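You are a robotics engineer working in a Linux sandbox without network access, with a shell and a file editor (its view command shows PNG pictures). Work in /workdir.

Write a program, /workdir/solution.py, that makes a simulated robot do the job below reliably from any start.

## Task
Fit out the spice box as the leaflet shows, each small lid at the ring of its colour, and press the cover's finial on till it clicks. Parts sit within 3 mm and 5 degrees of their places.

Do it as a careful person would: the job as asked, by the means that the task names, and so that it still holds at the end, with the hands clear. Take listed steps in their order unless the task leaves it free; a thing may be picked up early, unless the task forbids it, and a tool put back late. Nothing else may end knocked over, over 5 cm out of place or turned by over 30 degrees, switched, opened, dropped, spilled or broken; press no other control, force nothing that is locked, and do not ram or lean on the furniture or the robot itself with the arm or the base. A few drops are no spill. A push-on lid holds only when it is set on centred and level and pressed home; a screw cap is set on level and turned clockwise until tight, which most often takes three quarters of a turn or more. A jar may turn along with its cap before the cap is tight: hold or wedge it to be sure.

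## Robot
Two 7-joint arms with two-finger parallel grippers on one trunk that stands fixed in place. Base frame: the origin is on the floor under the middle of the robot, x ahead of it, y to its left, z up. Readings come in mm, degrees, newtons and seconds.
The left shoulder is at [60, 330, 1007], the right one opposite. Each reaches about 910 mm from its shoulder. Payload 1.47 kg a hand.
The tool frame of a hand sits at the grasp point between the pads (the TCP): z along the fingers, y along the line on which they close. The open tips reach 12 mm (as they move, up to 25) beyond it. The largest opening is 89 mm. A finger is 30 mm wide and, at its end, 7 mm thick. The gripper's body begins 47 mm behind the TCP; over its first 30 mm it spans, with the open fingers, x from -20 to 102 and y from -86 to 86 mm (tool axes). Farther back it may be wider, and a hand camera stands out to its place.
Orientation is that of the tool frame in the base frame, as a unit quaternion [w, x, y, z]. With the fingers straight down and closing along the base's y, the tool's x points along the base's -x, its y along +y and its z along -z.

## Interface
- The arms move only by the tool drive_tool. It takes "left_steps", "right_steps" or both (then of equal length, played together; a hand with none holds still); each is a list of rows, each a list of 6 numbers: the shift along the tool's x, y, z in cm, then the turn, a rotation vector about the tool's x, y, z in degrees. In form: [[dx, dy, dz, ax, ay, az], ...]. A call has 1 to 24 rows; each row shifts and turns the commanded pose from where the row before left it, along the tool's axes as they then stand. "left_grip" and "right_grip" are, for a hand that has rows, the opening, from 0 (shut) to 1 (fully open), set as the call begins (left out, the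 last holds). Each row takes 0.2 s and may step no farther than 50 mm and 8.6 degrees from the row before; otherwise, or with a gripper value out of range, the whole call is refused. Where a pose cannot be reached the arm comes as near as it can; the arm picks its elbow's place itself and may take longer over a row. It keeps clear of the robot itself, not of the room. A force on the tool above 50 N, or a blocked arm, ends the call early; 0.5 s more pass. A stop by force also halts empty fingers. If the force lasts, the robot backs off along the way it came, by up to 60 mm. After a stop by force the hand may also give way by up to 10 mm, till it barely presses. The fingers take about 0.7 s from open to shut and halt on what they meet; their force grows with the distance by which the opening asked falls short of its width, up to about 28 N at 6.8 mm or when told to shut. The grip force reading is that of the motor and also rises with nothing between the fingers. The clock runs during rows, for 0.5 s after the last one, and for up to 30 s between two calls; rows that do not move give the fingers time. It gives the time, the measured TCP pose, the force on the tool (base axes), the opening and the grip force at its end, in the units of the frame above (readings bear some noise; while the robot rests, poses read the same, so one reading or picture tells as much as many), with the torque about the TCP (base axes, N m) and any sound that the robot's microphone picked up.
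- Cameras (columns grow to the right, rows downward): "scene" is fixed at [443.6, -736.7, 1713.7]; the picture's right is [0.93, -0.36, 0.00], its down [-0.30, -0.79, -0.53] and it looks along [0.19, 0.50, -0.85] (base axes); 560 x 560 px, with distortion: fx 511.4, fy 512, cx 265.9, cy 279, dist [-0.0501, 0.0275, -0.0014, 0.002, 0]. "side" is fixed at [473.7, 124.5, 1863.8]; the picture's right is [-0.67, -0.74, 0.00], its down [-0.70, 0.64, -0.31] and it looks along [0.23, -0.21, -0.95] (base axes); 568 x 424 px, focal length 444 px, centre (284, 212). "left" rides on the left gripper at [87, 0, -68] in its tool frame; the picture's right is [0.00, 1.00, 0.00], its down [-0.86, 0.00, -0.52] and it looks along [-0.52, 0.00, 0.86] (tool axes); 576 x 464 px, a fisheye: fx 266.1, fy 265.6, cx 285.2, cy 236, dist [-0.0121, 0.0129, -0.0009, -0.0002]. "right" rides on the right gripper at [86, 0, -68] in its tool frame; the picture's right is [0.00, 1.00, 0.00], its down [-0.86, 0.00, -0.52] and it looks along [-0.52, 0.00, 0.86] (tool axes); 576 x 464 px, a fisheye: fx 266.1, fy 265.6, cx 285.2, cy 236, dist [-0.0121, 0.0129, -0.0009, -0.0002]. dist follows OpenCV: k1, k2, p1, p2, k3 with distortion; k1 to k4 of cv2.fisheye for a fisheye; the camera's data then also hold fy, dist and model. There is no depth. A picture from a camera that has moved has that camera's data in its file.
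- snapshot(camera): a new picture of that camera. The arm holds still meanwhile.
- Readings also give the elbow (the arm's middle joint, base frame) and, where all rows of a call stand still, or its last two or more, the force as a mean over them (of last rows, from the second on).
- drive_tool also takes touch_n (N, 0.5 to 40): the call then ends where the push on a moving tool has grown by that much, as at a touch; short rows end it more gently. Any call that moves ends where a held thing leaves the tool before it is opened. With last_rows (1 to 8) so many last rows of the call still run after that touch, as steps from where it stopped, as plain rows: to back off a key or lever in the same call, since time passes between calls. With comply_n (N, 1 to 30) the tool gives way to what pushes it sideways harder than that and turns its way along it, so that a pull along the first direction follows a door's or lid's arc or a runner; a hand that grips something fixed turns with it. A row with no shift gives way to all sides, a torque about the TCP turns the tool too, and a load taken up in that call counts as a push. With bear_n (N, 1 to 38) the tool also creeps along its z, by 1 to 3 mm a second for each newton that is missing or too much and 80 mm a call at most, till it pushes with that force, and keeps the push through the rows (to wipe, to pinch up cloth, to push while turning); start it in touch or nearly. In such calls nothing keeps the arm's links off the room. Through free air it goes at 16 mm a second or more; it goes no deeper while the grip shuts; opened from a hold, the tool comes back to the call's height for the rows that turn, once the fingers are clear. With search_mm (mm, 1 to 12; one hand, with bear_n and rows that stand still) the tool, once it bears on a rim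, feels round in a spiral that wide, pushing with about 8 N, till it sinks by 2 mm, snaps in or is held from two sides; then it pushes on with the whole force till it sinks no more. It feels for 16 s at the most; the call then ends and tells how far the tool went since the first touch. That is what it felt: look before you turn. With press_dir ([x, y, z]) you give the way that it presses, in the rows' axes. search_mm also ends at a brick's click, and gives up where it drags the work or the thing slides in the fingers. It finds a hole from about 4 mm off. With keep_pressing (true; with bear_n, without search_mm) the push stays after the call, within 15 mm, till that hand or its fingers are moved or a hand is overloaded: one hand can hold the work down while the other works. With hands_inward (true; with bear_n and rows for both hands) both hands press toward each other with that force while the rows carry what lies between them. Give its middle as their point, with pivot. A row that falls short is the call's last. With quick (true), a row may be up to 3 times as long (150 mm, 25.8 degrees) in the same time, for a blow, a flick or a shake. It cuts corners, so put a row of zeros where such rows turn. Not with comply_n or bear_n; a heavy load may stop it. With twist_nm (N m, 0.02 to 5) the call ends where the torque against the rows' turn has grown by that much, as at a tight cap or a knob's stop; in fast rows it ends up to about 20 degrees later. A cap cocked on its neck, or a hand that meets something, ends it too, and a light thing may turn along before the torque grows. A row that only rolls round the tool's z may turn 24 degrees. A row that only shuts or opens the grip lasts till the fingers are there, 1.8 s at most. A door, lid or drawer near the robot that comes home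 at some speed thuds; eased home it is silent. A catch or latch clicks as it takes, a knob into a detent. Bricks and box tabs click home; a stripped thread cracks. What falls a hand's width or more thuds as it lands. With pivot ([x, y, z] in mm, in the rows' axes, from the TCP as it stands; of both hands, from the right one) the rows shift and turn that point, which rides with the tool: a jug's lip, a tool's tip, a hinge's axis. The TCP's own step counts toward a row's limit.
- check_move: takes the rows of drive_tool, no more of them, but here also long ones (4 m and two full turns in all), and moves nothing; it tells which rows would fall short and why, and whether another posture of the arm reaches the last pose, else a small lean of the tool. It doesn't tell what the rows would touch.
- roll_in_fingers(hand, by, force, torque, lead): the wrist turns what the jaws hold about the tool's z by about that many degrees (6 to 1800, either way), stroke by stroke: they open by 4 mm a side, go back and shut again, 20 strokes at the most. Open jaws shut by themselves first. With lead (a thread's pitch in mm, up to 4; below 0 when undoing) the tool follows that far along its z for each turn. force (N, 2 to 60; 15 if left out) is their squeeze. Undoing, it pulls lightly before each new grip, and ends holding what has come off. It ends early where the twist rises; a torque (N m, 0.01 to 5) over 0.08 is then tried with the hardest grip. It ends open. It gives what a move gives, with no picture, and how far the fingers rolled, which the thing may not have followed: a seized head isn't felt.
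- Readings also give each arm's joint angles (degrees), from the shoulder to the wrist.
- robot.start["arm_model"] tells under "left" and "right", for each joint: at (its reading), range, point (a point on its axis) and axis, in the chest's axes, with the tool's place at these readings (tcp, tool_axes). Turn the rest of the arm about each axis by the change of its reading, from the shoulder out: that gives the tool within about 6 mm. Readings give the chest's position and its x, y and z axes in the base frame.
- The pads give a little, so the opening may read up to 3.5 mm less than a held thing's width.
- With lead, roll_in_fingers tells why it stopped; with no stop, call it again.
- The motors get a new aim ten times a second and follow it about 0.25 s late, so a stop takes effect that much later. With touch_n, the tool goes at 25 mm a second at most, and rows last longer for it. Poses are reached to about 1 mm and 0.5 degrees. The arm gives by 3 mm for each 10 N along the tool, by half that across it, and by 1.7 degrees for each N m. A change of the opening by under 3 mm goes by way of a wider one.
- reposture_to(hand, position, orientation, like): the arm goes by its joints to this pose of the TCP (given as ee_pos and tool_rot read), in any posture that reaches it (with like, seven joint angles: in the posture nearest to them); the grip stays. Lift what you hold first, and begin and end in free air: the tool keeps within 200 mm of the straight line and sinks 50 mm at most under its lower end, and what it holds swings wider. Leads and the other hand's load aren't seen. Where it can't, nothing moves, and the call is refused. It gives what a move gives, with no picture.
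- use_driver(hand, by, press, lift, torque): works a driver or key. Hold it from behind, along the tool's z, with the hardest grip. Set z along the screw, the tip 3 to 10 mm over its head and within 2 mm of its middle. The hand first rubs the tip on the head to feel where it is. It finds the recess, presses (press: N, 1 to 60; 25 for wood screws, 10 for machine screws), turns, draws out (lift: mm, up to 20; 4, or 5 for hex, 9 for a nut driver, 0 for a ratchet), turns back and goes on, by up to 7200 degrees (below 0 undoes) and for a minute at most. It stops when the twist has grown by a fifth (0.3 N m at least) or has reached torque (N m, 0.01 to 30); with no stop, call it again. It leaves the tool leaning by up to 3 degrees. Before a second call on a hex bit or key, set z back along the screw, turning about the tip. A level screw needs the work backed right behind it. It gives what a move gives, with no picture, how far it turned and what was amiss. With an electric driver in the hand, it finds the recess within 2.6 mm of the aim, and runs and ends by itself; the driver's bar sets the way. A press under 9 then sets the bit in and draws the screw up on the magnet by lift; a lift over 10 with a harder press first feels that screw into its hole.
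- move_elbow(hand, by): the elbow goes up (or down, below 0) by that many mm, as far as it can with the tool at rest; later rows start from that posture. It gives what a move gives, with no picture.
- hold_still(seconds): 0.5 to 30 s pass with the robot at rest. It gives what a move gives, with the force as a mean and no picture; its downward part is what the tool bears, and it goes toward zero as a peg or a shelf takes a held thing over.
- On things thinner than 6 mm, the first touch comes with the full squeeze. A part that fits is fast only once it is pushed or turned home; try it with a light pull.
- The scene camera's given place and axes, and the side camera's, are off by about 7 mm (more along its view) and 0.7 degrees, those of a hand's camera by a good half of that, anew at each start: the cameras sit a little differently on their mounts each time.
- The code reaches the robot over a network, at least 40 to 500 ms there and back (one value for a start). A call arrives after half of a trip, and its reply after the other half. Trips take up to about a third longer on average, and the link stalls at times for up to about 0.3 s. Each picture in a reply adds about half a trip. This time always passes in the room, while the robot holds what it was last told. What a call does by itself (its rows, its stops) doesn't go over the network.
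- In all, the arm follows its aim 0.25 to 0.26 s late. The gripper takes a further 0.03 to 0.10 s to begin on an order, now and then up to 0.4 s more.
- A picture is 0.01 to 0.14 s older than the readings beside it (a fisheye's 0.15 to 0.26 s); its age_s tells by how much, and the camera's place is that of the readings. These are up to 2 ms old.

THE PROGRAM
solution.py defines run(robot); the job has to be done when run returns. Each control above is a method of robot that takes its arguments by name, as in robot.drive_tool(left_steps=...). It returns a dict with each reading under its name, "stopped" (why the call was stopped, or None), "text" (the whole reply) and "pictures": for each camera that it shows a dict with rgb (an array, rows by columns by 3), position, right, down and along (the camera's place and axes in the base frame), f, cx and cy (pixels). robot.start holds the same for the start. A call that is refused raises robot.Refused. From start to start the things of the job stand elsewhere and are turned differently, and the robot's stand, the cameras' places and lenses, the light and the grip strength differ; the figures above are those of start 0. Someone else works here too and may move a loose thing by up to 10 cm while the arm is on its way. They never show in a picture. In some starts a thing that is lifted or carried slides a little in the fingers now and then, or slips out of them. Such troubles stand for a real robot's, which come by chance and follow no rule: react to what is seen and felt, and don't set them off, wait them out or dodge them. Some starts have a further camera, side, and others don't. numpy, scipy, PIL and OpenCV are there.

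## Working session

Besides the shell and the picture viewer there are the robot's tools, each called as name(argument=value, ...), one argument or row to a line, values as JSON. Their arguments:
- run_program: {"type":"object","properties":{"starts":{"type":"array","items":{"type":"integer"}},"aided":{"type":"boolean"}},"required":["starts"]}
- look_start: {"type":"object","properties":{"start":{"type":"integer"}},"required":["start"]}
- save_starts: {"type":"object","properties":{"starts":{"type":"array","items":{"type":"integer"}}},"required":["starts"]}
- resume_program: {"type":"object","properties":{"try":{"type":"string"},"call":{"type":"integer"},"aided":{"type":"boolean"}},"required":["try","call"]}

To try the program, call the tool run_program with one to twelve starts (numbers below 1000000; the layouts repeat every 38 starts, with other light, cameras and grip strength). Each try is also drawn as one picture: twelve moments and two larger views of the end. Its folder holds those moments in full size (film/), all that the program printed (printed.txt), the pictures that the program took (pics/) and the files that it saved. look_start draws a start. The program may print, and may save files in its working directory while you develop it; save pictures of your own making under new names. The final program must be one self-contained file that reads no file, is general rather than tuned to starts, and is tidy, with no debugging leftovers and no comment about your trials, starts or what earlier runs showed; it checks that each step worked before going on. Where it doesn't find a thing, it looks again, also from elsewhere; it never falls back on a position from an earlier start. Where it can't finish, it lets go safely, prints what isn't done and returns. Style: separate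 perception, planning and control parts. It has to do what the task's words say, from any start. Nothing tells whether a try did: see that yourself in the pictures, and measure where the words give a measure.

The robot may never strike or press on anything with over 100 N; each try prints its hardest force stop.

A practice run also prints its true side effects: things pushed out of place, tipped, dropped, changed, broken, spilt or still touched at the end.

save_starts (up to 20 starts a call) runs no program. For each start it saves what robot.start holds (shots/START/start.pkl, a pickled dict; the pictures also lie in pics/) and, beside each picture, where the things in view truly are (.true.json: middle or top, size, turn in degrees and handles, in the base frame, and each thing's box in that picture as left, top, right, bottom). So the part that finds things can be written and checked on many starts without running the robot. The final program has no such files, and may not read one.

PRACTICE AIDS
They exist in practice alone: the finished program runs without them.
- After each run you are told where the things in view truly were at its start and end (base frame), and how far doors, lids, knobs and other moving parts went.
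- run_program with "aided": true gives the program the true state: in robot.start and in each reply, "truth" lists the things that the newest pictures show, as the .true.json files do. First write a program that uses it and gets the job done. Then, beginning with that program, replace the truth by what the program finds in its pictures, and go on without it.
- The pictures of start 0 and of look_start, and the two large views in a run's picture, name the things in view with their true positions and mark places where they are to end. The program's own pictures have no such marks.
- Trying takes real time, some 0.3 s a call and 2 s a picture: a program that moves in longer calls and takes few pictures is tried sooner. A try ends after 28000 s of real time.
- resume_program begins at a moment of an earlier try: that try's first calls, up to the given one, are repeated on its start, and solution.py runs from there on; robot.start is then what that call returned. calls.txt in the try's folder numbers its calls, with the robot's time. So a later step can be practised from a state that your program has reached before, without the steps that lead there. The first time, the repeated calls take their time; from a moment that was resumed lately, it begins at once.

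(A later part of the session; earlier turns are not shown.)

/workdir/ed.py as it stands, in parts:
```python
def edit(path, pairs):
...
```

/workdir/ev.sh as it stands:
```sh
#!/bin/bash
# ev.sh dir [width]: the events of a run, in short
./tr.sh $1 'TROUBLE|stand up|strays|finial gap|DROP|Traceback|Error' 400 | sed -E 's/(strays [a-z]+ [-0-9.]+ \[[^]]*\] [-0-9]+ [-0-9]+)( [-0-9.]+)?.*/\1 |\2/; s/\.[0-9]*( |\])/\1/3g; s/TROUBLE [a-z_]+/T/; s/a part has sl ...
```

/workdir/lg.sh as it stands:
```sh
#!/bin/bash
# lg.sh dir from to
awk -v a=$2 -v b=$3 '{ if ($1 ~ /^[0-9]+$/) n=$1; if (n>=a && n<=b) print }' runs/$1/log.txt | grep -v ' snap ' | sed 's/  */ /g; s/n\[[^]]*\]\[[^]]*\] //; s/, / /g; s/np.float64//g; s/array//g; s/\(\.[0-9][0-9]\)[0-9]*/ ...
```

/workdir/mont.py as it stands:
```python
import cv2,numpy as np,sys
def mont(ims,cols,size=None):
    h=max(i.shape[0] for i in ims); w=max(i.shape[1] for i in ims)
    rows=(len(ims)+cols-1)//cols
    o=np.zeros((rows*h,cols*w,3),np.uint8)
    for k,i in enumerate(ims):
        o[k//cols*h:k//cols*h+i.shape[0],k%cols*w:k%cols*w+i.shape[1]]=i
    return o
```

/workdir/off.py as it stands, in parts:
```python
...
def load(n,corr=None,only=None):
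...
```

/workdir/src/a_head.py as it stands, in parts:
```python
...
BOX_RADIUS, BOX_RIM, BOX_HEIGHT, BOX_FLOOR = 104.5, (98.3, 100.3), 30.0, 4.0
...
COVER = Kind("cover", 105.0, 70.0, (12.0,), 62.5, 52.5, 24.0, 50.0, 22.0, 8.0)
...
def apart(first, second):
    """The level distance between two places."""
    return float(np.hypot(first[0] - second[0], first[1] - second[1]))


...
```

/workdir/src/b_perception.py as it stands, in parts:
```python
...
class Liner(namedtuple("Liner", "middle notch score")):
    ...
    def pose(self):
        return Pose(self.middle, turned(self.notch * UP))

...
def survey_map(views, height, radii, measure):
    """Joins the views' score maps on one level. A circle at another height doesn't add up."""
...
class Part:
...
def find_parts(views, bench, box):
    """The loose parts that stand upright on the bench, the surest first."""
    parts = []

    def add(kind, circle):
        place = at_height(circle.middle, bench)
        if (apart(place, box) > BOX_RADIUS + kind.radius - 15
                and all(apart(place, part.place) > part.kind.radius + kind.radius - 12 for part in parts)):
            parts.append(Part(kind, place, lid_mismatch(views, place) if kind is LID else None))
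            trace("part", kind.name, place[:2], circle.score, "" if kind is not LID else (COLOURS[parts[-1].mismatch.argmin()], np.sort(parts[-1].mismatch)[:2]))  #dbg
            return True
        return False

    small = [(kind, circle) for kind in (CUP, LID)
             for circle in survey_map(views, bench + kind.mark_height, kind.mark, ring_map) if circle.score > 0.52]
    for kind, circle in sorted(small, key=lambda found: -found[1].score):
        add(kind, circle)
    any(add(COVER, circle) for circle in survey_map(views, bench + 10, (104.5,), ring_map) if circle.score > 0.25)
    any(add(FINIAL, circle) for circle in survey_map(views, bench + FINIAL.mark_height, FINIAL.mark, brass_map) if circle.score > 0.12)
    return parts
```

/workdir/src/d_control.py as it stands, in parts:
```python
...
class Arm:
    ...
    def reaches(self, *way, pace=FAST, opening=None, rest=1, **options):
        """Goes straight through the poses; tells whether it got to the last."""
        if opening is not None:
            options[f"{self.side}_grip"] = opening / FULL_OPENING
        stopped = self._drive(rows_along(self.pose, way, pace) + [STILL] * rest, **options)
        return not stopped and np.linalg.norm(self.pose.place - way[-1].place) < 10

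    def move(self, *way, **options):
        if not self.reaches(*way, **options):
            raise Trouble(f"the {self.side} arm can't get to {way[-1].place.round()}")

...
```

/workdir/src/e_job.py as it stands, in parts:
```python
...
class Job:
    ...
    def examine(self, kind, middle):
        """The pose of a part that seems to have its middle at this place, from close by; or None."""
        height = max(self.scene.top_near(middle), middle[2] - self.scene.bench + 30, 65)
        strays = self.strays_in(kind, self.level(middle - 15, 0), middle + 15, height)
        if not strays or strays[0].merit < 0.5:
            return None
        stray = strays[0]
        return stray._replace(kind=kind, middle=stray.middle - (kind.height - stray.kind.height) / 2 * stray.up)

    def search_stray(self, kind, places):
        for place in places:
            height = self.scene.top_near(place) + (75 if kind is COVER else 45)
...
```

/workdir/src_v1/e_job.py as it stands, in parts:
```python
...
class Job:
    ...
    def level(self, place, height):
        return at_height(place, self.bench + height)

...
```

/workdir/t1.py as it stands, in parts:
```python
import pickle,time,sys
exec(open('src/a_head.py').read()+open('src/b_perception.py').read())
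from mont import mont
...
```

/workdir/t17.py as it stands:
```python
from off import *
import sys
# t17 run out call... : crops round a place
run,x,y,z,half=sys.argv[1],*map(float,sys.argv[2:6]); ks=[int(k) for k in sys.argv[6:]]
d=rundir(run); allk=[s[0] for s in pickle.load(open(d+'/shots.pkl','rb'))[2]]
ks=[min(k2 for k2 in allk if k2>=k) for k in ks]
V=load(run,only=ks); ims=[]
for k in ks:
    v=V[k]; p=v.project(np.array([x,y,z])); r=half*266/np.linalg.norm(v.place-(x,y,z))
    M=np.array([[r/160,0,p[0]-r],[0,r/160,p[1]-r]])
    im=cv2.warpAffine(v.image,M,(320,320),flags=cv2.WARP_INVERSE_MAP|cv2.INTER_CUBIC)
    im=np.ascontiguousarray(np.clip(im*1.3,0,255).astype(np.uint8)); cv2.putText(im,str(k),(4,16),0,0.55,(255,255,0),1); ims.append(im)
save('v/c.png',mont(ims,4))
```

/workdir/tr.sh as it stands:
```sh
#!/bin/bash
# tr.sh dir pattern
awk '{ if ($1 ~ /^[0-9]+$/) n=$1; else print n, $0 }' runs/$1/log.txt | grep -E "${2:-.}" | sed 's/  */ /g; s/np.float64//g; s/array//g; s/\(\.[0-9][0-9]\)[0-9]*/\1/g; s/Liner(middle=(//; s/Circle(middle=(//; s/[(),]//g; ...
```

run_program(
  starts=[21,22,23,24,25,26,27,29,30,31],
  aided=true,
)

```text
start 21: the program ran to its end; ended at 804 s after 549 calls; force stops 0; side effects: none; picture: runs/032_start21/film.png
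truly, at the start (base frame, mm): spice box middle [769.0, -150.0, 755.0], turned -93.0 degrees; wooden liner middle [849.0, 116.0, 748.0], turned -79.0 degrees; spice cup middle [592.0, 266.0, 758.0], turned -76.0 degrees; white cup lid middle [664.0, -377.0, 753.0], turned -103.0 degrees; spice cup middle [570.0, 182.0, 758.0], turned -107.0 degrees; red cup lid middle [571.0, -482.0, 753.0], turned -98.0 degrees; spice cup middle [593.0, 84.0, 758.0], turned -84.0 degrees; orange cup lid middle [667.0, -543.0, 753.0], turned -62.0 degrees; spice cup middle [574.0, 11.0, 758.0], turned -69.0 degrees; yellow cup lid middle [573.0, -312.0, 753.0], turned -78.0 degrees; spice cup middle [687.0, 279.0, 758.0], turned -85.0 degrees; green cup lid middle [672.0, -451.0, 753.0], turned -81.0 degrees; spice cup middle [646.0, 183.0, 758.0], turned -98.0 degrees; blue cup lid middle [585.0, -587.0, 753.0], turned -76.0 degrees; spice cup middle [691.0, 69.0, 758.0], turned -72.0 degrees; purple cup lid middle [587.0, -387.0, 753.0], turned -84.0 degrees
truly, at the end (base frame, mm): spice box middle [768.0, -150.0, 755.0], turned -93.0 degrees; wooden liner middle [768.0, -150.0, 752.0], turned -93.0 degrees; spice cup middle [701.0, -147.0, 762.0], turned -107.0 degrees; white cup lid middle [769.0, -151.0, 787.0], turned -84.0 degrees; spice cup middle [728.0, -95.0, 762.0], turned -131.0 degrees; red cup lid middle [832.0, -124.0, 787.0], turned -66.0 degrees; spice cup middle [768.0, -150.0, 762.0], turned -109.0 degrees; orange cup lid middle [787.0, -85.0, 787.0], turned -23.0 degrees; spice cup middle [787.0, -85.0, 762.0], turned -93.0 degrees; yellow cup lid middle [728.0, -95.0, 787.0], turned -61.0 degrees; spice cup middle [724.0, -201.0, 762.0], turned -118.0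 degrees; green cup lid middle [701.0, -147.0, 787.0], turned -55.0 degrees; spice cup middle [780.0, -217.0, 762.0], turned -131.0 degrees; blue cup lid middle [724.0, -202.0, 787.0], turned -39.0 degrees; spice cup middle [828.0, -182.0, 762.0], turned -62.0 degrees; purple cup lid middle [781.0, -217.0, 787.0], turned -68.0 degrees
real 1250 cpu 65 clock 803.8 calls 549

start 22: the program ran to its end; ended at 1082 s after 628 calls; force stops 0; side effects: none; picture: runs/032_start22/film.png
truly, at the start (base frame, mm): spice box middle [768.0, -151.0, 755.0], turned -92.0 degrees; wooden liner middle [816.0, 148.0, 748.0], turned -57.0 degrees; spice cup middle [615.0, 314.0, 758.0], turned -86.0 degrees; white cup lid middle [659.0, -366.0, 753.0], turned -80.0 degrees; spice cup middle [583.0, 223.0, 758.0], turned -97.0 degrees; red cup lid middle [574.0, -467.0, 753.0], turned -99.0 degrees; spice cup middle [575.0, 105.0, 758.0], turned -100.0 degrees; orange cup lid middle [655.0, -550.0, 753.0], turned -83.0 degrees; spice cup middle [588.0, 10.0, 758.0], turned -104.0 degrees; yellow cup lid middle [578.0, -230.0, 753.0], turned -106.0 degrees; spice cup middle [662.0, 238.0, 758.0], turned -90.0 degrees; green cup lid middle [661.0, -473.0, 753.0], turned -77.0 degrees; spice cup middle [654.0, 161.0, 758.0], turned -88.0 degrees; blue cup lid middle [569.0, -596.0, 753.0], turned -94.0 degrees; spice cup middle [653.0, 82.0, 758.0], turned -76.0 degrees; purple cup lid middle [576.0, -384.0, 753.0], turned -88.0 degrees
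truly, at the end (base frame, mm): spice box middle [769.0, -150.0, 755.0], turned -92.0 degrees; wooden liner middle [770.0, -151.0, 752.0], turned -92.0 degrees; spice cup middle [702.0, -149.0, 762.0], turned -140.0 degrees; white cup lid middle [771.0, -150.0, 787.0], turned -63.0 degrees; spice cup middle [727.0, -203.0, 762.0], turned -141.0 degrees; red cup lid middle [832.0, -122.0, 787.0], turned -69.0 degrees; spice cup middle [771.0, -150.0, 762.0], turned -127.0 degrees; orange cup lid middle [789.0, -84.0, 787.0], turned -39.0 degrees; spice cup middle [831.0, -182.0, 762.0], turned -96.0 degrees; yellow cup lid middle [731.0, -97.0, 787.0], turned -98.0 degrees; spice cup middle [730.0, -96.0, 762.0], turned -114.0 degrees; green cup lid middle [703.0, -150.0, 787.0], turned -48.0 degrees; spice cup middle [783.0, -217.0, 762.0], turned -116.0 degrees; blue cup lid middle [727.0, -203.0, 787.0], turned -55.0 degrees; spice cup middle [788.0, -84.0, 762.0], turned -103.0 degrees; purple cup lid middle [783.0, -217.0, 787.0], turned -73.0 degrees
real 1581 cpu 78 clock 1081.6 calls 628

start 23: the program ran to its end; ended at 1302 s after 830 calls; force stops 0; side effects: none; picture: runs/032_start23/film.png
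truly, at the start (base frame, mm): spice box middle [770.0, -150.0, 755.0], turned -90.0 degrees; wooden liner middle [817.0, 137.0, 748.0], turned -65.0 degrees; spice cup middle [639.0, 320.0, 758.0], turned -73.0 degrees; white cup lid middle [674.0, -377.0, 753.0], turned -83.0 degrees; spice cup middle [572.0, 213.0, 758.0], turned -93.0 degrees; red cup lid middle [567.0, -477.0, 753.0], turned -78.0 degrees; spice cup middle [581.0, 104.0, 758.0], turned -79.0 degrees; orange cup lid middle [663.0, -539.0, 753.0], turned -97.0 degrees; spice cup middle [595.0, -54.0, 758.0], turned -77.0 degrees; yellow cup lid middle [595.0, -303.0, 753.0], turned -84.0 degrees; spice cup middle [644.0, 229.0, 758.0], turned -100.0 degrees; green cup lid middle [675.0, -448.0, 753.0], turned -101.0 degrees; spice cup middle [659.0, 158.0, 758.0], turned -87.0 degrees; blue cup lid middle [583.0, -571.0, 753.0], turned -109.0 degrees; spice cup middle [657.0, 67.0, 758.0], turned -101.0 degrees; purple cup lid middle [577.0, -387.0, 753.0], turned -89.0 degrees
truly, at the end (base frame, mm): spice box middle [770.0, -150.0, 755.0], turned -90.0 degrees; wooden liner middle [771.0, -150.0, 752.0], turned -90.0 degrees; spice cup middle [704.0, -149.0, 762.0], turned -120.0 degrees; white cup lid middle [772.0, -150.0, 787.0], turned -64.0 degrees; spice cup middle [729.0, -203.0, 762.0], turned -131.0 degrees; red cup lid middle [833.0, -120.0, 787.0], turned -46.0 degrees; spice cup middle [786.0, -84.0, 762.0], turned -112.0 degrees; orange cup lid middle [787.0, -84.0, 787.0], turned -60.0 degrees; spice cup middle [832.0, -120.0, 762.0], turned -88.0 degrees; yellow cup lid middle [729.0, -97.0, 787.0], turned -68.0 degrees; spice cup middle [729.0, -97.0, 762.0], turned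 -126.0 degrees; green cup lid middle [704.0, -149.0, 787.0], turned -75.0 degrees; spice cup middle [787.0, -216.0, 762.0], turned -105.0 degrees; blue cup lid middle [729.0, -203.0, 787.0], turned -73.0 degrees; spice cup middle [832.0, -179.0, 762.0], turned -93.0 degrees; purple cup lid middle [787.0, -217.0, 787.0], turned -73.0 degrees
real 1968 cpu 159 clock 1301.6 calls 830

start 24: the program ran to its end; ended at 1049 s after 615 calls; force stops 0; side effects: none; picture: runs/032_start24/film.png
truly, at the start (base frame, mm): spice box middle [813.0, -148.0, 755.0], turned -92.0 degrees; wooden liner middle [805.0, 124.0, 748.0], turned -65.0 degrees; spice cup middle [654.0, 323.0, 758.0], turned -62.0 degrees; white cup lid middle [654.0, -386.0, 753.0], turned -93.0 degrees; spice cup middle [566.0, 172.0, 758.0], turned -84.0 degrees; red cup lid middle [569.0, -464.0, 753.0], turned -76.0 degrees; spice cup middle [595.0, 89.0, 758.0], turned -86.0 degrees; orange cup lid middle [655.0, -576.0, 753.0], turned -88.0 degrees; spice cup middle [560.0, -89.0, 758.0], turned -92.0 degrees; yellow cup lid middle [574.0, -266.0, 753.0], turned -76.0 degrees; spice cup middle [642.0, 238.0, 758.0], turned -87.0 degrees; green cup lid middle [651.0, -467.0, 753.0], turned -98.0 degrees; spice cup middle [635.0, 160.0, 758.0], turned -81.0 degrees; blue cup lid middle [580.0, -559.0, 753.0], turned -75.0 degrees; spice cup middle [662.0, 78.0, 758.0], turned -90.0 degrees; purple cup lid middle [578.0, -365.0, 753.0], turned -104.0 degrees
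truly, at the end (base frame, mm): spice box middle [813.0, -148.0, 755.0], turned -92.0 degrees; wooden liner middle [813.0, -147.0, 752.0], turned -92.0 degrees; spice cup middle [746.0, -146.0, 762.0], turned -108.0 degrees; white cup lid middle [815.0, -147.0, 787.0], turned -74.0 degrees; spice cup middle [773.0, -92.0, 762.0], turned -108.0 degrees; red cup lid middle [876.0, -119.0, 787.0], turned -47.0 degrees; spice cup middle [826.0, -214.0, 762.0], turned -115.0 degrees; orange cup lid middle [831.0, -82.0, 787.0], turned -47.0 degrees; spice cup middle [874.0, -179.0, 762.0], turned -82.0 degrees; yellow cup lid middle [774.0, -92.0, 787.0], turned -64.0 degrees; spice cup middle [769.0, -200.0, 762.0], turned -122.0 degrees; green cup lid middle [747.0, -146.0, 787.0], turned -69.0 degrees; spice cup middle [814.0, -147.0, 762.0], turned -109.0 degrees; blue cup lid middle [770.0, -200.0, 787.0], turned -41.0 degrees; spice cup middle [830.0, -82.0, 762.0], turned -116.0 degrees; purple cup lid middle [826.0, -214.0, 787.0], turned -92.0 degrees
real 1498 cpu 82 clock 1048.4 calls 615

start 25: the program ran to its end; ended at 940 s after 560 calls; force stops 0; side effects: none; picture: runs/032_start25/film.png
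truly, at the start (base frame, mm): spice box middle [815.0, -154.0, 755.0], turned -87.0 degrees; wooden liner middle [839.0, 150.0, 748.0], turned -70.0 degrees; spice cup middle [596.0, 286.0, 758.0], turned -92.0 degrees; white cup lid middle [669.0, -376.0, 753.0], turned -96.0 degrees; spice cup middle [564.0, 185.0, 758.0], turned -82.0 degrees; red cup lid middle [567.0, -468.0, 753.0], turned -101.0 degrees; spice cup middle [595.0, 96.0, 758.0], turned -100.0 degrees; orange cup lid middle [664.0, -580.0, 753.0], turned -85.0 degrees; spice cup middle [585.0, 22.0, 758.0], turned -77.0 degrees; yellow cup lid middle [592.0, -306.0, 753.0], turned -82.0 degrees; spice cup middle [666.0, 237.0, 758.0], turned -87.0 degrees; green cup lid middle [671.0, -482.0, 753.0], turned -76.0 degrees; spice cup middle [674.0, 157.0, 758.0], turned -85.0 degrees; blue cup lid middle [574.0, -542.0, 753.0], turned -93.0 degrees; spice cup middle [674.0, 75.0, 758.0], turned -90.0 degrees; purple cup lid middle [578.0, -381.0, 753.0], turned -104.0 degrees
truly, at the end (base frame, mm): spice box middle [816.0, -154.0, 755.0], turned -87.0 degrees; wooden liner middle [815.0, -156.0, 752.0], turned -87.0 degrees; spice cup middle [748.0, -160.0, 762.0], turned -129.0 degrees; white cup lid middle [817.0, -156.0, 787.0], turned -79.0 degrees; spice cup middle [776.0, -210.0, 762.0], turned -116.0 degrees; red cup lid middle [876.0, -123.0, 787.0], turned -71.0 degrees; spice cup middle [835.0, -221.0, 762.0], turned -131.0 degrees; orange cup lid middle [829.0, -89.0, 787.0], turned -45.0 degrees; spice cup middle [828.0, -89.0, 762.0], turned -103.0 degrees; yellow cup lid middle [771.0, -104.0, 787.0], turned -67.0 degrees; spice cup middle [770.0, -105.0, 762.0], turned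 -112.0 degrees; green cup lid middle [748.0, -160.0, 787.0], turned -47.0 degrees; spice cup middle [816.0, -156.0, 762.0], turned -111.0 degrees; blue cup lid middle [776.0, -210.0, 787.0], turned -61.0 degrees; spice cup middle [879.0, -181.0, 762.0], turned -113.0 degrees; purple cup lid middle [835.0, -222.0, 787.0], turned -90.0 degrees
real 1413 cpu 68 clock 939.8 calls 560

start 26: the program ran to its end; ended at 1209 s after 745 calls; force stops 0; side effects: none; picture: runs/032_start26/film.png
truly, at the start (base frame, mm): spice box middle [770.0, -150.0, 755.0], turned -90.0 degrees; wooden liner middle [834.0, 106.0, 748.0], turned -63.0 degrees; spice cup middle [628.0, 318.0, 758.0], turned -99.0 degrees; white cup lid middle [654.0, -363.0, 753.0], turned -84.0 degrees; spice cup middle [574.0, 178.0, 758.0], turned -69.0 degrees; red cup lid middle [590.0, -468.0, 753.0], turned -94.0 degrees; spice cup middle [570.0, 74.0, 758.0], turned -84.0 degrees; orange cup lid middle [657.0, -583.0, 753.0], turned -81.0 degrees; spice cup middle [574.0, -5.0, 758.0], turned -87.0 degrees; yellow cup lid middle [580.0, -314.0, 753.0], turned -118.0 degrees; spice cup middle [722.0, 292.0, 758.0], turned -90.0 degrees; green cup lid middle [670.0, -498.0, 753.0], turned -97.0 degrees; spice cup middle [650.0, 145.0, 758.0], turned -87.0 degrees; blue cup lid middle [570.0, -564.0, 753.0], turned -87.0 degrees; spice cup middle [665.0, 78.0, 758.0], turned -88.0 degrees; purple cup lid middle [589.0, -399.0, 753.0], turned -90.0 degrees
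truly, at the end (base frame, mm): spice box middle [769.0, -149.0, 755.0], turned -90.0 degrees; wooden liner middle [769.0, -149.0, 752.0], turned -90.0 degrees; spice cup middle [700.0, -149.0, 762.0], turned -143.0 degrees; white cup lid middle [770.0, -150.0, 787.0], turned -66.0 degrees; spice cup middle [728.0, -95.0, 762.0], turned -97.0 degrees; red cup lid middle [832.0, -119.0, 787.0], turned -64.0 degrees; spice cup middle [785.0, -215.0, 762.0], turned -114.0 degrees; orange cup lid middle [785.0, -83.0, 787.0], turned -38.0 degrees; spice cup middle [830.0, -178.0, 762.0], turned -80.0 degrees; yellow cup lid middle [728.0, -95.0, 787.0], turned -100.0 degrees; spice cup middle [726.0, -202.0, 762.0], turned -127.0 degrees; green cup lid middle [701.0, -149.0, 787.0], turned -67.0 degrees; spice cup middle [769.0, -149.0, 762.0], turned -110.0 degrees; blue cup lid middle [727.0, -202.0, 787.0], turned -51.0 degrees; spice cup middle [785.0, -83.0, 762.0], turned -123.0 degrees; purple cup lid middle [785.0, -215.0, 787.0], turned -74.0 degrees
real 1754 cpu 111 clock 1208.9 calls 745

start 27: the program ran to its end; ended at 1395 s after 722 calls; force stops 0; side effects: none; picture: runs/032_start27/film.png
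truly, at the start (base frame, mm): spice box middle [754.0, -152.0, 755.0], turned -89.0 degrees; wooden liner middle [814.0, 142.0, 748.0], turned -66.0 degrees; spice cup middle [668.0, 315.0, 758.0], turned -103.0 degrees; white cup lid middle [666.0, -375.0, 753.0], turned -113.0 degrees; spice cup middle [583.0, 195.0, 758.0], turned -104.0 degrees; red cup lid middle [583.0, -479.0, 753.0], turned -100.0 degrees; spice cup middle [590.0, 82.0, 758.0], turned -120.0 degrees; orange cup lid middle [671.0, -587.0, 753.0], turned -92.0 degrees; spice cup middle [585.0, -3.0, 758.0], turned -77.0 degrees; yellow cup lid middle [579.0, -299.0, 753.0], turned -60.0 degrees; spice cup middle [652.0, 234.0, 758.0], turned -93.0 degrees; green cup lid middle [660.0, -457.0, 753.0], turned -84.0 degrees; spice cup middle [659.0, 169.0, 758.0], turned -90.0 degrees; blue cup lid middle [596.0, -575.0, 753.0], turned -88.0 degrees; spice cup middle [662.0, 78.0, 758.0], turned -90.0 degrees; purple cup lid middle [588.0, -406.0, 753.0], turned -83.0 degrees
truly, at the end (base frame, mm): spice box middle [754.0, -152.0, 755.0], turned -88.0 degrees; wooden liner middle [754.0, -153.0, 752.0], turned -87.0 degrees; spice cup middle [687.0, -156.0, 762.0], turned -146.0 degrees; white cup lid middle [755.0, -152.0, 787.0], turned -93.0 degrees; spice cup middle [710.0, -101.0, 762.0], turned -128.0 degrees; red cup lid middle [815.0, -121.0, 787.0], turned -67.0 degrees; spice cup middle [773.0, -218.0, 762.0], turned -147.0 degrees; orange cup lid middle [766.0, -85.0, 787.0], turned -50.0 degrees; spice cup middle [817.0, -179.0, 762.0], turned -57.0 degrees; yellow cup lid middle [711.0, -101.0, 787.0], turned -43.0 degrees; spice cup middle [715.0, -208.0, 762.0], turned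 -125.0 degrees; green cup lid middle [688.0, -156.0, 787.0], turned -57.0 degrees; spice cup middle [755.0, -152.0, 762.0], turned -114.0 degrees; blue cup lid middle [716.0, -207.0, 787.0], turned -53.0 degrees; spice cup middle [766.0, -86.0, 762.0], turned -115.0 degrees; purple cup lid middle [773.0, -218.0, 787.0], turned -67.0 degrees
real 1939 cpu 120 clock 1394.4 calls 722

start 29: the program ran to its end; ended at 972 s after 579 calls; force stops 0; side effects: none; picture: runs/032_start29/film.png
truly, at the start (base frame, mm): spice box middle [770.0, -150.0, 755.0], turned -90.0 degrees; wooden liner middle [851.0, 164.0, 748.0], turned -58.0 degrees; spice cup middle [562.0, 287.0, 758.0], turned -86.0 degrees; white cup lid middle [649.0, -393.0, 753.0], turned -88.0 degrees; spice cup middle [578.0, 164.0, 758.0], turned -97.0 degrees; red cup lid middle [590.0, -483.0, 753.0], turned -97.0 degrees; spice cup middle [578.0, 78.0, 758.0], turned -85.0 degrees; orange cup lid middle [669.0, -583.0, 753.0], turned -116.0 degrees; spice cup middle [564.0, -34.0, 758.0], turned -80.0 degrees; yellow cup lid middle [598.0, -222.0, 753.0], turned -111.0 degrees; spice cup middle [669.0, 261.0, 758.0], turned -71.0 degrees; green cup lid middle [669.0, -495.0, 753.0], turned -111.0 degrees; spice cup middle [655.0, 161.0, 758.0], turned -68.0 degrees; blue cup lid middle [574.0, -592.0, 753.0], turned -69.0 degrees; spice cup middle [671.0, 83.0, 758.0], turned -73.0 degrees; purple cup lid middle [567.0, -407.0, 753.0], turned -86.0 degrees
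truly, at the end (base frame, mm): spice box middle [770.0, -150.0, 755.0], turned -90.0 degrees; wooden liner middle [771.0, -150.0, 752.0], turned -90.0 degrees; spice cup middle [704.0, -149.0, 762.0], turned -132.0 degrees; white cup lid middle [772.0, -149.0, 787.0], turned -68.0 degrees; spice cup middle [730.0, -96.0, 762.0], turned -123.0 degrees; red cup lid middle [833.0, -120.0, 787.0], turned -64.0 degrees; spice cup middle [786.0, -216.0, 762.0], turned -115.0 degrees; orange cup lid middle [786.0, -84.0, 787.0], turned -75.0 degrees; spice cup middle [832.0, -179.0, 762.0], turned -70.0 degrees; yellow cup lid middle [730.0, -95.0, 787.0], turned -102.0 degrees; spice cup middle [729.0, -203.0, 762.0], turned -104.0 degrees; green cup lid middle [704.0, -149.0, 787.0], turned -80.0 degrees; spice cup middle [771.0, -149.0, 762.0], turned -92.0 degrees; blue cup lid middle [730.0, -203.0, 787.0], turned -31.0 degrees; spice cup middle [786.0, -84.0, 762.0], turned -98.0 degrees; purple cup lid middle [786.0, -217.0, 787.0], turned -68.0 degrees
real 1426 cpu 67 clock 971.6 calls 579

start 30: the program ran to its end; ended at 970 s after 621 calls; force stops 0; side effects: none; picture: runs/032_start30/film.png
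truly, at the start (base frame, mm): spice box middle [797.0, -150.0, 755.0], turned -88.0 degrees; wooden liner middle [833.0, 121.0, 748.0], turned -70.0 degrees; spice cup middle [672.0, 325.0, 758.0], turned -76.0 degrees; white cup lid middle [675.0, -363.0, 753.0], turned -86.0 degrees; spice cup middle [573.0, 210.0, 758.0], turned -117.0 degrees; red cup lid middle [570.0, -470.0, 753.0], turned -81.0 degrees; spice cup middle [573.0, 86.0, 758.0], turned -89.0 degrees; orange cup lid middle [724.0, -594.0, 753.0], turned -83.0 degrees; spice cup middle [567.0, -92.0, 758.0], turned -94.0 degrees; yellow cup lid middle [590.0, -304.0, 753.0], turned -109.0 degrees; spice cup middle [653.0, 257.0, 758.0], turned -93.0 degrees; green cup lid middle [661.0, -497.0, 753.0], turned -100.0 degrees; spice cup middle [655.0, 182.0, 758.0], turned -83.0 degrees; blue cup lid middle [596.0, -579.0, 753.0], turned -95.0 degrees; spice cup middle [655.0, 85.0, 758.0], turned -79.0 degrees; purple cup lid middle [563.0, -375.0, 753.0], turned -87.0 degrees
truly, at the end (base frame, mm): spice box middle [797.0, -150.0, 755.0], turned -88.0 degrees; wooden liner middle [796.0, -149.0, 752.0], turned -88.0 degrees; spice cup middle [729.0, -151.0, 762.0], turned -120.0 degrees; white cup lid middle [797.0, -149.0, 787.0], turned -68.0 degrees; spice cup middle [752.0, -97.0, 762.0], turned -146.0 degrees; red cup lid middle [857.0, -117.0, 787.0], turned -51.0 degrees; spice cup middle [815.0, -215.0, 762.0], turned -118.0 degrees; orange cup lid middle [809.0, -81.0, 787.0], turned -43.0 degrees; spice cup middle [857.0, -117.0, 762.0], turned -105.0 degrees; yellow cup lid middle [752.0, -96.0, 787.0], turned -93.0 degrees; spice cup middle [756.0, -203.0, 762.0], turned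 -128.0 degrees; green cup lid middle [729.0, -151.0, 787.0], turned -69.0 degrees; spice cup middle [797.0, -149.0, 762.0], turned -110.0 degrees; blue cup lid middle [756.0, -203.0, 787.0], turned -60.0 degrees; spice cup middle [809.0, -81.0, 762.0], turned -106.0 degrees; purple cup lid middle [816.0, -215.0, 787.0], turned -73.0 degrees
real 1443 cpu 80 clock 970.4 calls 621

start 31: the program ran to its end; ended at 864 s after 581 calls; force stops 0; side effects: none; picture: runs/032_start31/film.png
truly, at the start (base frame, mm): spice box middle [744.0, -148.0, 755.0], turned -92.0 degrees; wooden liner middle [863.0, 131.0, 748.0], turned -69.0 degrees; spice cup middle [664.0, 327.0, 758.0], turned -112.0 degrees; white cup lid middle [670.0, -366.0, 753.0], turned -91.0 degrees; spice cup middle [601.0, 232.0, 758.0], turned -90.0 degrees; red cup lid middle [573.0, -485.0, 753.0], turned -89.0 degrees; spice cup middle [595.0, 114.0, 758.0], turned -102.0 degrees; orange cup lid middle [680.0, -566.0, 753.0], turned -97.0 degrees; spice cup middle [565.0, 2.0, 758.0], turned -94.0 degrees; yellow cup lid middle [575.0, -306.0, 753.0], turned -93.0 degrees; spice cup middle [681.0, 226.0, 758.0], turned -85.0 degrees; green cup lid middle [690.0, -497.0, 753.0], turned -79.0 degrees; spice cup middle [667.0, 147.0, 758.0], turned -90.0 degrees; blue cup lid middle [594.0, -600.0, 753.0], turned -66.0 degrees; spice cup middle [685.0, 67.0, 758.0], turned -82.0 degrees; purple cup lid middle [606.0, -420.0, 753.0], turned -90.0 degrees
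truly, at the end (base frame, mm): spice box middle [744.0, -148.0, 755.0], turned -92.0 degrees; wooden liner middle [743.0, -148.0, 752.0], turned -91.0 degrees; spice cup middle [676.0, -146.0, 762.0], turned -148.0 degrees; white cup lid middle [744.0, -148.0, 787.0], turned -72.0 degrees; spice cup middle [699.0, -200.0, 762.0], turned -125.0 degrees; red cup lid middle [807.0, -119.0, 787.0], turned -57.0 degrees; spice cup middle [744.0, -148.0, 762.0], turned -128.0 degrees; orange cup lid middle [761.0, -81.0, 787.0], turned -57.0 degrees; spice cup middle [761.0, -81.0, 762.0], turned -116.0 degrees; yellow cup lid middle [704.0, -94.0, 787.0], turned -76.0 degrees; spice cup middle [704.0, -94.0, 762.0], turned -105.0 degrees; green cup lid middle [677.0, -146.0, 787.0], turned -47.0 degrees; spice cup middle [758.0, -215.0, 762.0], turned -117.0 degrees; blue cup lid middle [700.0, -200.0, 787.0], turned -26.0 degrees; spice cup middle [805.0, -179.0, 762.0], turned -75.0 degrees; purple cup lid middle [758.0, -215.0, 787.0], turned -71.0 degrees
real 1334 cpu 66 clock 864.4 calls 581
```

```bash
cd /workdir; for s in 21 22 23 24 25 26 27 29 30 31; do echo "== $s"; ./ev.sh 032_start$s 120 | head -16; ./tr.sh 032_start$s rises 150 | tail -1 | cut -d']' -f2; done
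```

```text
== 21
542 finial gap [-0.12 -0.65 -0] True
 [0.1 0.09 0.46 -0.02 -0.07 0.19 0.62 0.06
== 22
262 T slip [626.9 19. 843] 458.1
310 strays cup 0.85 [619. 97 758] 2 79 | 0.41
621 finial gap [-0.17 0.24 -0] True
 [-0.08 -0.11 0.17 0.07 -0.17 -0.3 0.33 0.05
== 23
128 T slip [768.3 -124.6 842] 211.7
175 strays cup 0.61 [700. -49 769] 55 128 | 0.51
187 strays cup 0.53 [700. -48 768] 55 127 | 0.35
187 stand up cup [700.2 -48.38 768] 54 127 0 left cost 0 w 46 z [0 -0 -0] x [0 -0 0] spot [750 191 740] z [-0 0 -1] x [0
248 strays cup 0.2 [763. 182 769] 79 -61 | 0.19
309 T slip [694.3 -32.4 848] 522.2
356 strays cup 0.88 [675. 60 759] 2 105 | 0.44
369 strays cup 0.85 [790. 146 758] 0 -169 | 0.42
460 T slip [638.5 95.6 844] 757.9
508 strays cup 0.87 [655. 209 758] 0 28 | 0.51
646 T the right arm can't get to [724. -162. 874] 1036.0
823 finial gap [0.09 -0.56 -0] True
 [-0.16 -0.27 0.33 -0.18 0.1 -0.32 0.61 -0.09
== 24
137 T the cup is not where it was 251.9
184 strays cup 0.86 [575. -150 758] 1 -76 | 0.46
608 finial gap [-0.25 0.34 -0] True
 [-0.18 -0.18 0.15 -0.07 0.04 -0.18 0.26 -0.05
== 25
553 finial gap [0.09 0.29 -0] True
 [0.15 0.19 0.72 0.24 0.4 0.6 0.87 0.3
== 26
516 T the cover is not where it was 839.7
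548 strays boss 0.8 [847. -435 799] 2 169 | 0.53
569 T the cover is not where it was 924.5
601 strays boss 0.8 [847. -435 799] 0 67 | 0.53
622 T the cover is not where it was 1009.4
654 strays boss 0.79 [847. -435 799] 1 67 | 0.56
738 finial gap [0.37 0.28 -0] True
 [0.21 0.01 0.47 0.7 0.66 0.45 0.71 0.29
== 27
551 T slip [751.8 -155.5 900] 1047.2
583 strays boss 0.68 [776. -151 823] 9 2 | 0.52
595 strays boss 0.74 [776. -151 823] 11 -2 | 0.49
595 stand up cover [771.49 -151.22 798] 10 -1 0 right cost 2 w 24 z [0 0 -0] x [0 0 0] spot [690 88 740] z [0 0 -0] x [0
639 strays boss 0.72 [690. 90 799] 1 -86 | 0.5
715 finial gap [-0.61 0.17 -0] True
 [-0.21 0.01 0.47 0.15 0.34 -0.27 0.27 0.16
== 29
572 finial gap [-0.56 -0.43 -0] True
 [0.51 0.39 0.75 0.61 0.74 0.71 1. 0.52
== 30
507 T slip [830.8 -338.5 892] 800.1
539 strays boss 0.75 [845. -416 799] 1 -34 | 0.5
614 finial gap [-0.13 0.01 -0] True
 [0.23 -0.02 0.1 0.2 0.39 0.28 1.06 0.28
== 31
574 finial gap [-0.12 0.66 -0] True
 [-0.11 -0.12 0.68 0.12 0.37 -0.11 0.55 0.08
```

View /workdir/runs/032_start23/film.png

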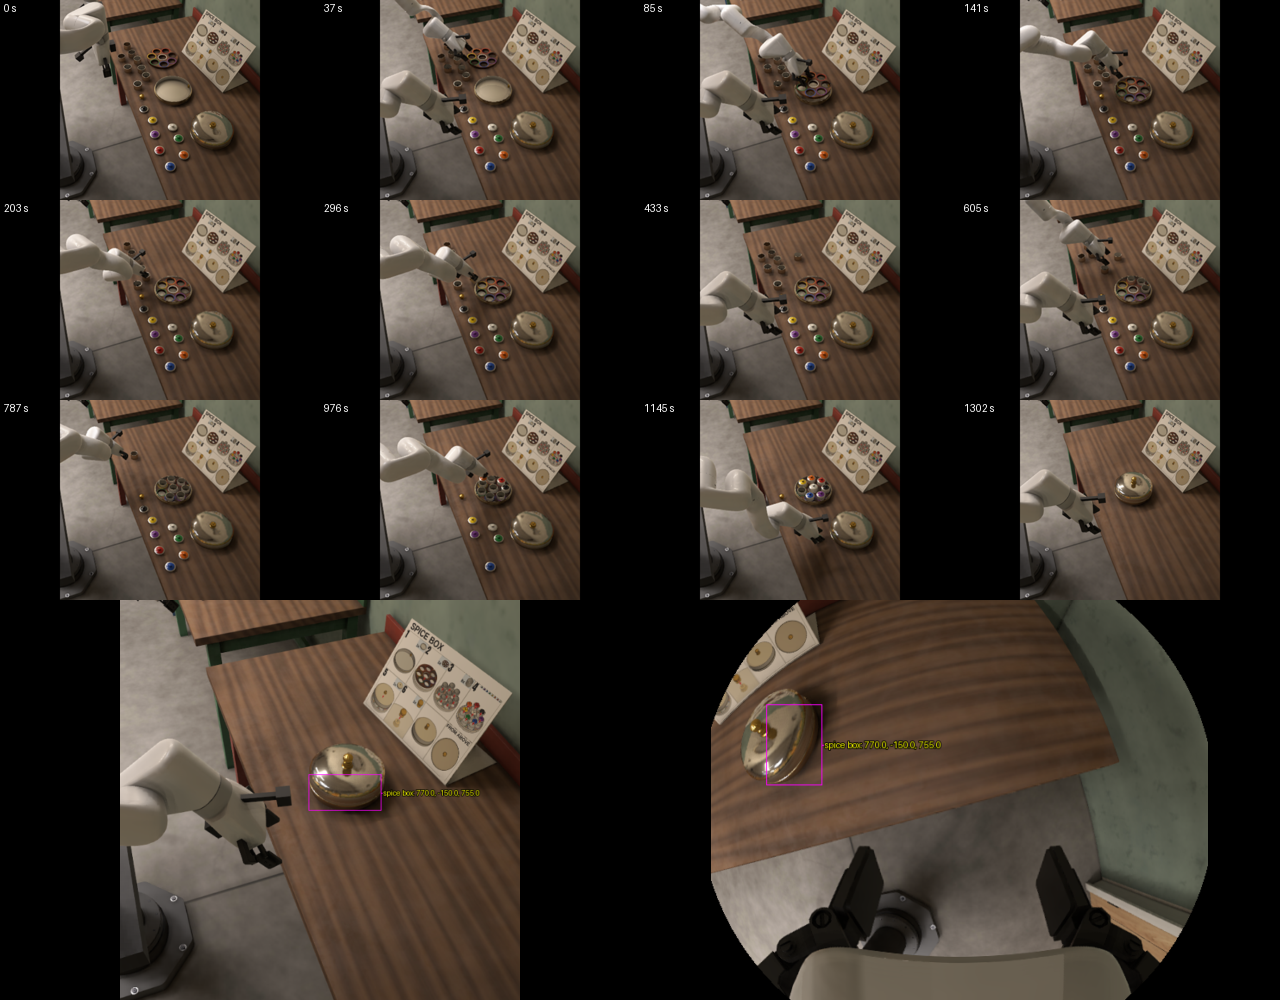

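```bash
cd /workdir && ./tr.sh 032_start26 'cover|boss' 140 | cut -c1-130; ./lg.sh 032_start23 640 648 170;  python3 t17.py 032_start26 847 -435 800 60 516 569 622 675; for r in runs/03[02]*; do ./tr.sh ${r#runs/} 'pick cover' 140 | sed 's/.*score=//' | tr '\n' '|'; done
```

```text
125 part cover [848. -435.] 0.33 
318 part cover [848. -435.] 0.33 
495 part cover [873. -445.] 0.33 
516 pick cover [866.68 -457.15 801.81] score=0.26 [-6.32 -12.15 62.5] 38 -8.04
516 TROUBLE seat_cover the cover is not where it was 839.7
536 part cover [873. -446.] 0.33 
548 strays boss 0.8 [847. -435. 799.] 2 169 0.53 [846. -435. 799.] 28 -145 0.52 [848. -437. 796.] 26 106 0.48 [849. -435. 796.] 23
569 pick cover [863.22 -457.  801.81] score=0.25 [-9.78 -11. 62.5] 38 -8.11
569 TROUBLE seat_cover the cover is not where it was 924.5
589 part cover [873. -445.] 0.33 
601 strays boss 0.8 [847. -435. 799.] 0 67 0.53 [849. -436. 797.] 25 153 0.52 [846. -437. 797.] 25 -107 0.48 [850. -435. 793.] 17 
622 pick cover [865.35 -451.38 801.81] score=0.27 [-7.65 -6.38 62.5] 38 -8.04
622 TROUBLE seat_cover the cover is not where it was 1009.4
642 part cover [842. -436.] 0.32 
654 strays boss 0.79 [847. -435. 799.] 1 67 0.56 [848. -436. 801.] 26 154 0.54 [847. -436. 798.] 29 -145 0.49 [846. -433. 798.] 27
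675 pick cover [847.01 -435.2  801.81] score=0.74 [5.01 0.8 62.5] 38 -7.71
691 boss [769.48 -148.25 823.81] score=0.81 0.84 [-0.21 0.24 0.] [-0.01 0.54 54.5]
697 boss [769.4  -148.41 823.81] score=0.81 0.86 [-0.11 0.21 0.] [-0.09 0.39 54.5]
730 boss [769.59 -148.5  823.81] score=0.78
640 1028.1 r 2 [766.7 -151.1 826.6] F [-1.2 0.3 -0.5] o 14.2 27.2 [ 10 43 3 97 -13 2 11] 
641 1029.1 r 2 [766.9 -151.2 826.7] F [-0.6 0.3 -0.6] o 14.2 27.8 [ 10 43 4 97 -13 3 10] 
642 1030.2 r 2 [767.2 -151.3 826.0] F [0.3 -0.2 -0.1] o 14.2 28.2 [ 10 43 3 97 -13 2 10] 
643 1031.5 r 4 {'touch_n': 5} [768.2 -150.7 816.4] F [-1.5 -0.2 3.3] o 14.2 28.0 [ 11 44 2 96 -13 1 11] 
644 1032.5 r 2 {'touch_n': 5} [768.7 -151.1 816.3] F [-0.2 -0.1 7.6] o 14.2 27.7 [ 10 44 3 96 -13 1 10] 
 # gap -0.07 [ 1.24 0.07 -0.07]
645 1034.0 r 1 {'grip': 0.24} [768.6 -151.5 816.2] F [-0.6 0.3 -0.4] o 21.1 0.1 [ 10 44 3 96 -13 1 10] 
646 1036.0 r 7 {'grip': 0.24} [722.3 -163.4 864.3] F [0.6 0.4 0.2] o 21.1 0.2 [ 9 31 4 110 -13 2 11] 
 # TROUBLE fit_next the right arm can't get to [ 724. -162. 874.] 1036.0
647 1036.8 l 1 [431.9 521.1 1020.1] F [0.5 0.1 0.6] o 88.9 0.1 [ -6 -37 -23 153 -18 28 5] 
648 1037.7 r 2 [723.0 -161.7 901.9] F [-0.3 -0.4 0.2] o 21.1 0.1 [ 8 27 6 109 -12 7 10] 
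0.67 [3.51 -1.05 62.5] 38 -7.58|0.71 [-1.09 -1.37 62.5] 38 -8.35|0.74 [0.28 -2.53 62.5] 38 -9.02|0.76 [2.24 1.85 62.5] 38 -2.52|0.78 [-1.42 -0.61 62.5] 38 -9.45|0.71 [3.59 1.16 62.5] 38 -4.46|0.70 [-1.1 -1.97 62.5] 38 -15.38|0.77 [5.4 -0.03 62.5] 38 -8.52|0.69 [4.73 0.01 62.5] 38 -9.52|0.75 [-0.83 -0.86 62.5] 38 -6.46|0.63 [3.25 -0.67 62.5] 38 -8.08|0.26 [-6.32 -12.15 62.5] 38 -8.04|0.25 [-9.78 -11. 62.5] 38 -8.11|0.27 [-7.65 -6.38 62.5] 38 -8.04|0.74 [5.01 0.8 62.5] 38 -7.71|0.69 [2.9 -0.36 62.5] 38 -8.32|0.95 [1.09 1.36 62.5] 38 33.6|0.69 [0.53 -2.55 62.5] 38 -9.57|0.74 [4.74 0.42 62.5] 38 -6.27|0.73 [4.74 0.66 62.5] 38 -6.35|0.60 [0.15 -1.11 62.5] 38 -6.72|
```

View /workdir/v/c.png

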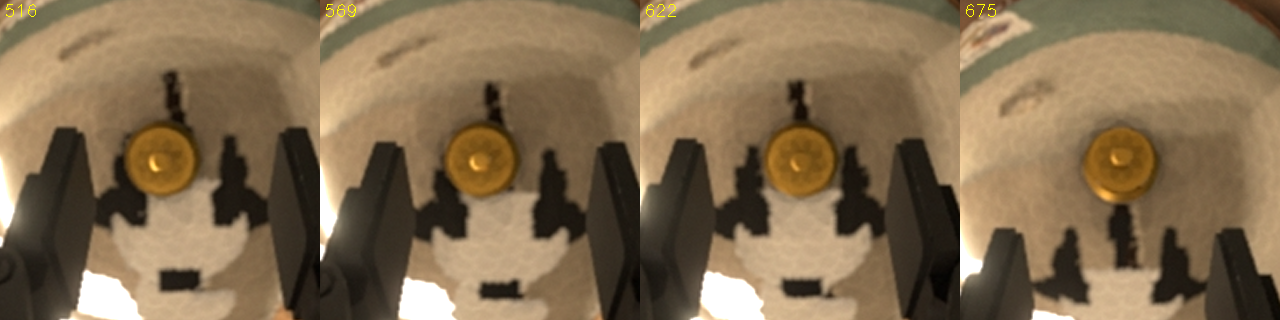

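```bash
cd /workdir && cat > t26.py <<'E'
from off import *
import re
for d in sorted(glob.glob('runs/03[02]*')+glob.glob('runs/024*')):
    run=d[5:]; log=open(d+'/log.txt').read()
    if 'part cover' not in log: continue
    sh=[s[0] for s in pickle.load(open(d+'/shots.pkl','rb'))[2]]
    out=[]
    ends=[int(re.findall(r'^(\d+) ',log[:m.start()],re.M)[-1]) for m in re.finditer('part cover',log)]
    for e in (ends[0],ends[-1]) if '26' not in run[4:] else ends[:4]:
        ks=[k for k in sh if k<=e][-6:]; V=list(load(run,only=ks).values())
        r=survey_map(V,750,(104.5,),ring_map); b=survey_map(V,802.5,COVER.mark,brass_map)
        r=[c for c in r if c.middle[1]<-250 or c.middle[1]>0]
        out.append('r%.2f/%.2f b%.2f/%.2f d%2.0f'%(r[0].score,max([c.score for c in r if apart(c.middle,r[0].middle)>60]+[0]),b[0].score,b[1].score if len(b)>1 else 0,apart(r[0].middle,b[0].middle)))
    print(run,*out,sep=' | ')
E
python3 t26.py
```

```text
024_start28 | r0.38/0.15 b0.27/0.21 d312 | r0.38/0.13 b0.21/0.20 d 1
024_start3 | r0.33/0.14 b0.21/0.16 d 3 | r0.32/0.13 b0.22/0.22 d367
024_start4 | r0.38/0.18 b0.18/0.15 d 3 | r0.37/0.18 b0.19/0.18 d378
024_start5 | r0.36/0.14 b0.22/0.20 d 3 | r0.36/0.14 b0.23/0.21 d330
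030_start14 | r0.35/0.17 b0.21/0.19 d 3 | r0.33/0.13 b0.21/0.20 d 4
030_start15 | r0.38/0.16 b0.20/0.18 d 1 | r0.37/0.12 b0.21/0.20 d364
030_start16 | r0.39/0.16 b0.24/0.16 d 3 | r0.38/0.15 b0.23/0.22 d 5
030_start17 | r0.39/0.18 b0.23/0.18 d 5 | r0.38/0.21 b0.23/0.22 d 4
030_start18 | r0.35/0.15 b0.22/0.18 d346 | r0.37/0.20 b0.22/0.17 d334
030_start19 | r0.43/0.17 b0.17/0.13 d343 | r0.43/0.14 b0.20/0.13 d389
030_start20 | r0.35/0.15 b0.24/0.19 d 2 | r0.35/0.16 b0.23/0.21 d 2
032_start21 | r0.37/0.16 b0.21/0.18 d 1 | r0.34/0.13 b0.24/0.22 d 4
032_start22 | r0.37/0.15 b0.18/0.15 d345 | r0.37/0.14 b0.19/0.13 d371
032_start23 | r0.31/0.15 b0.18/0.17 d 1 | r0.32/0.13 b0.22/0.17 d384
032_start24 | r0.37/0.16 b0.20/0.20 d319 | r0.37/0.13 b0.19/0.19 d 4
032_start25 | r0.34/0.16 b0.22/0.17 d 2 | r0.35/0.13 b0.21/0.20 d 1
032_start26 | r0.33/0.15 b0.17/0.16 d290 | r0.33/0.15 b0.17/0.16 d293 | r0.33/0.13 b0.19/0.15 d383 | r0.33/0.13 b0.19/0.16 d385
032_start27 | r0.36/0.15 b0.23/0.15 d 4 | r0.44/0.13 b0.22/0.21 d191
032_start29 | r0.38/0.14 b0.22/0.20 d10 | r0.38/0.15 b0.21/0.20 d 8
032_start30 | r0.38/0.17 b0.23/0.17 d 4 | r0.39/0.16 b0.23/0.22 d 2
032_start31 | r0.31/0.16 b0.19/0.19 d322 | r0.32/0.14 b0.22/0.20 d368
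```

```bash
cd /workdir && python3 - <<'E'
from ed import edit
edit('src/b_perception.py',[
('''    any(add(COVER, circle) for circle in survey_map(views, bench + 10, (104.5,), ring_map) if circle.score > 0.25)
''','''    bosses = [circle for circle in survey_map(views, bench + COVER.mark_height, COVER.mark, brass_map) if circle.score > 0.1]
    any(add(COVER, next((boss for boss in bosses if apart(boss.middle, skirt.middle) < 45), skirt))
        for skirt in survey_map(views, bench + 10, (BOX_RADIUS,), ring_map) if skirt.score > 0.25)
''')])
edit('src/e_job.py',[
('''                return stray
            scene.parts.append(part)
''','''                return stray
            part.place = self.level(stray.middle, 0) if stray else part.place
            scene.parts.append(part)
''')])
edit('src/d_control.py',[
('''        if not self.reaches(*way, **options):
            raise''','''        """Goes straight through the poses, and once more to the last if it ended a little short."""
        if self.reaches(*way, **options):
            return
        nearly = not self.readings["stopped"] and np.linalg.norm(self.pose.place - way[-1].place) < 25
        if not nearly or not self.reaches(way[-1], **options):
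            raise''')])
E
cat > t26.py <<'E'
from off import *
import re,off
off.trace=lambda *a:None
for d in sorted(glob.glob('runs/032*')):
    run=d[5:]; log=open(d+'/log.txt').read()
    sh=[s[0] for s in pickle.load(open(d+'/shots.pkl','rb'))[2]]
    picks=[m for m in re.finditer(r'pick cover Circle\(middle=array\(\[(.*?)\]\), score=0.[5-9]',log)]
    i=log.rfind('part cover',0,picks[0].start()); e=int(re.findall(r'^(\d+) ',log[:i],re.M)[-1]); true=np.array(picks[0].group(1).split(','),float)
    for e in [e]+([495,536] if run.endswith('26') else []):
        V=list(load(run,only=[k for k in sh if k<=e][-6:]).values())
        P=find_parts(V,740,np.array([770,-150,770.])); print(run,[(p.place-true)[:2] for p in P if p.kind is COVER],end=' ')
    print()
E
python3 t26.py | sed 's/array//g'
```

```text
032_start21 [([-0.9 , -1.03])] 
032_start22 [([-6.4 ,  2.03])] 
032_start23 [([-4.73, -0.01])] 
032_start24 [([-2.17, -1.14])] 
032_start25 [([-2.25, -0.33])] 
032_start26 [([-4.01, -0.8 ])] 032_start26 [([-3.01,  0.2 ])] 032_start26 [([-3.01, -0.8 ])] 
032_start27 [([0.1 , 0.36])] 
032_start29 [([-8.53,  0.55])] 
032_start30 [([-2.74, -1.42])] 
032_start31 [([-3.15, -0.89])] 
```

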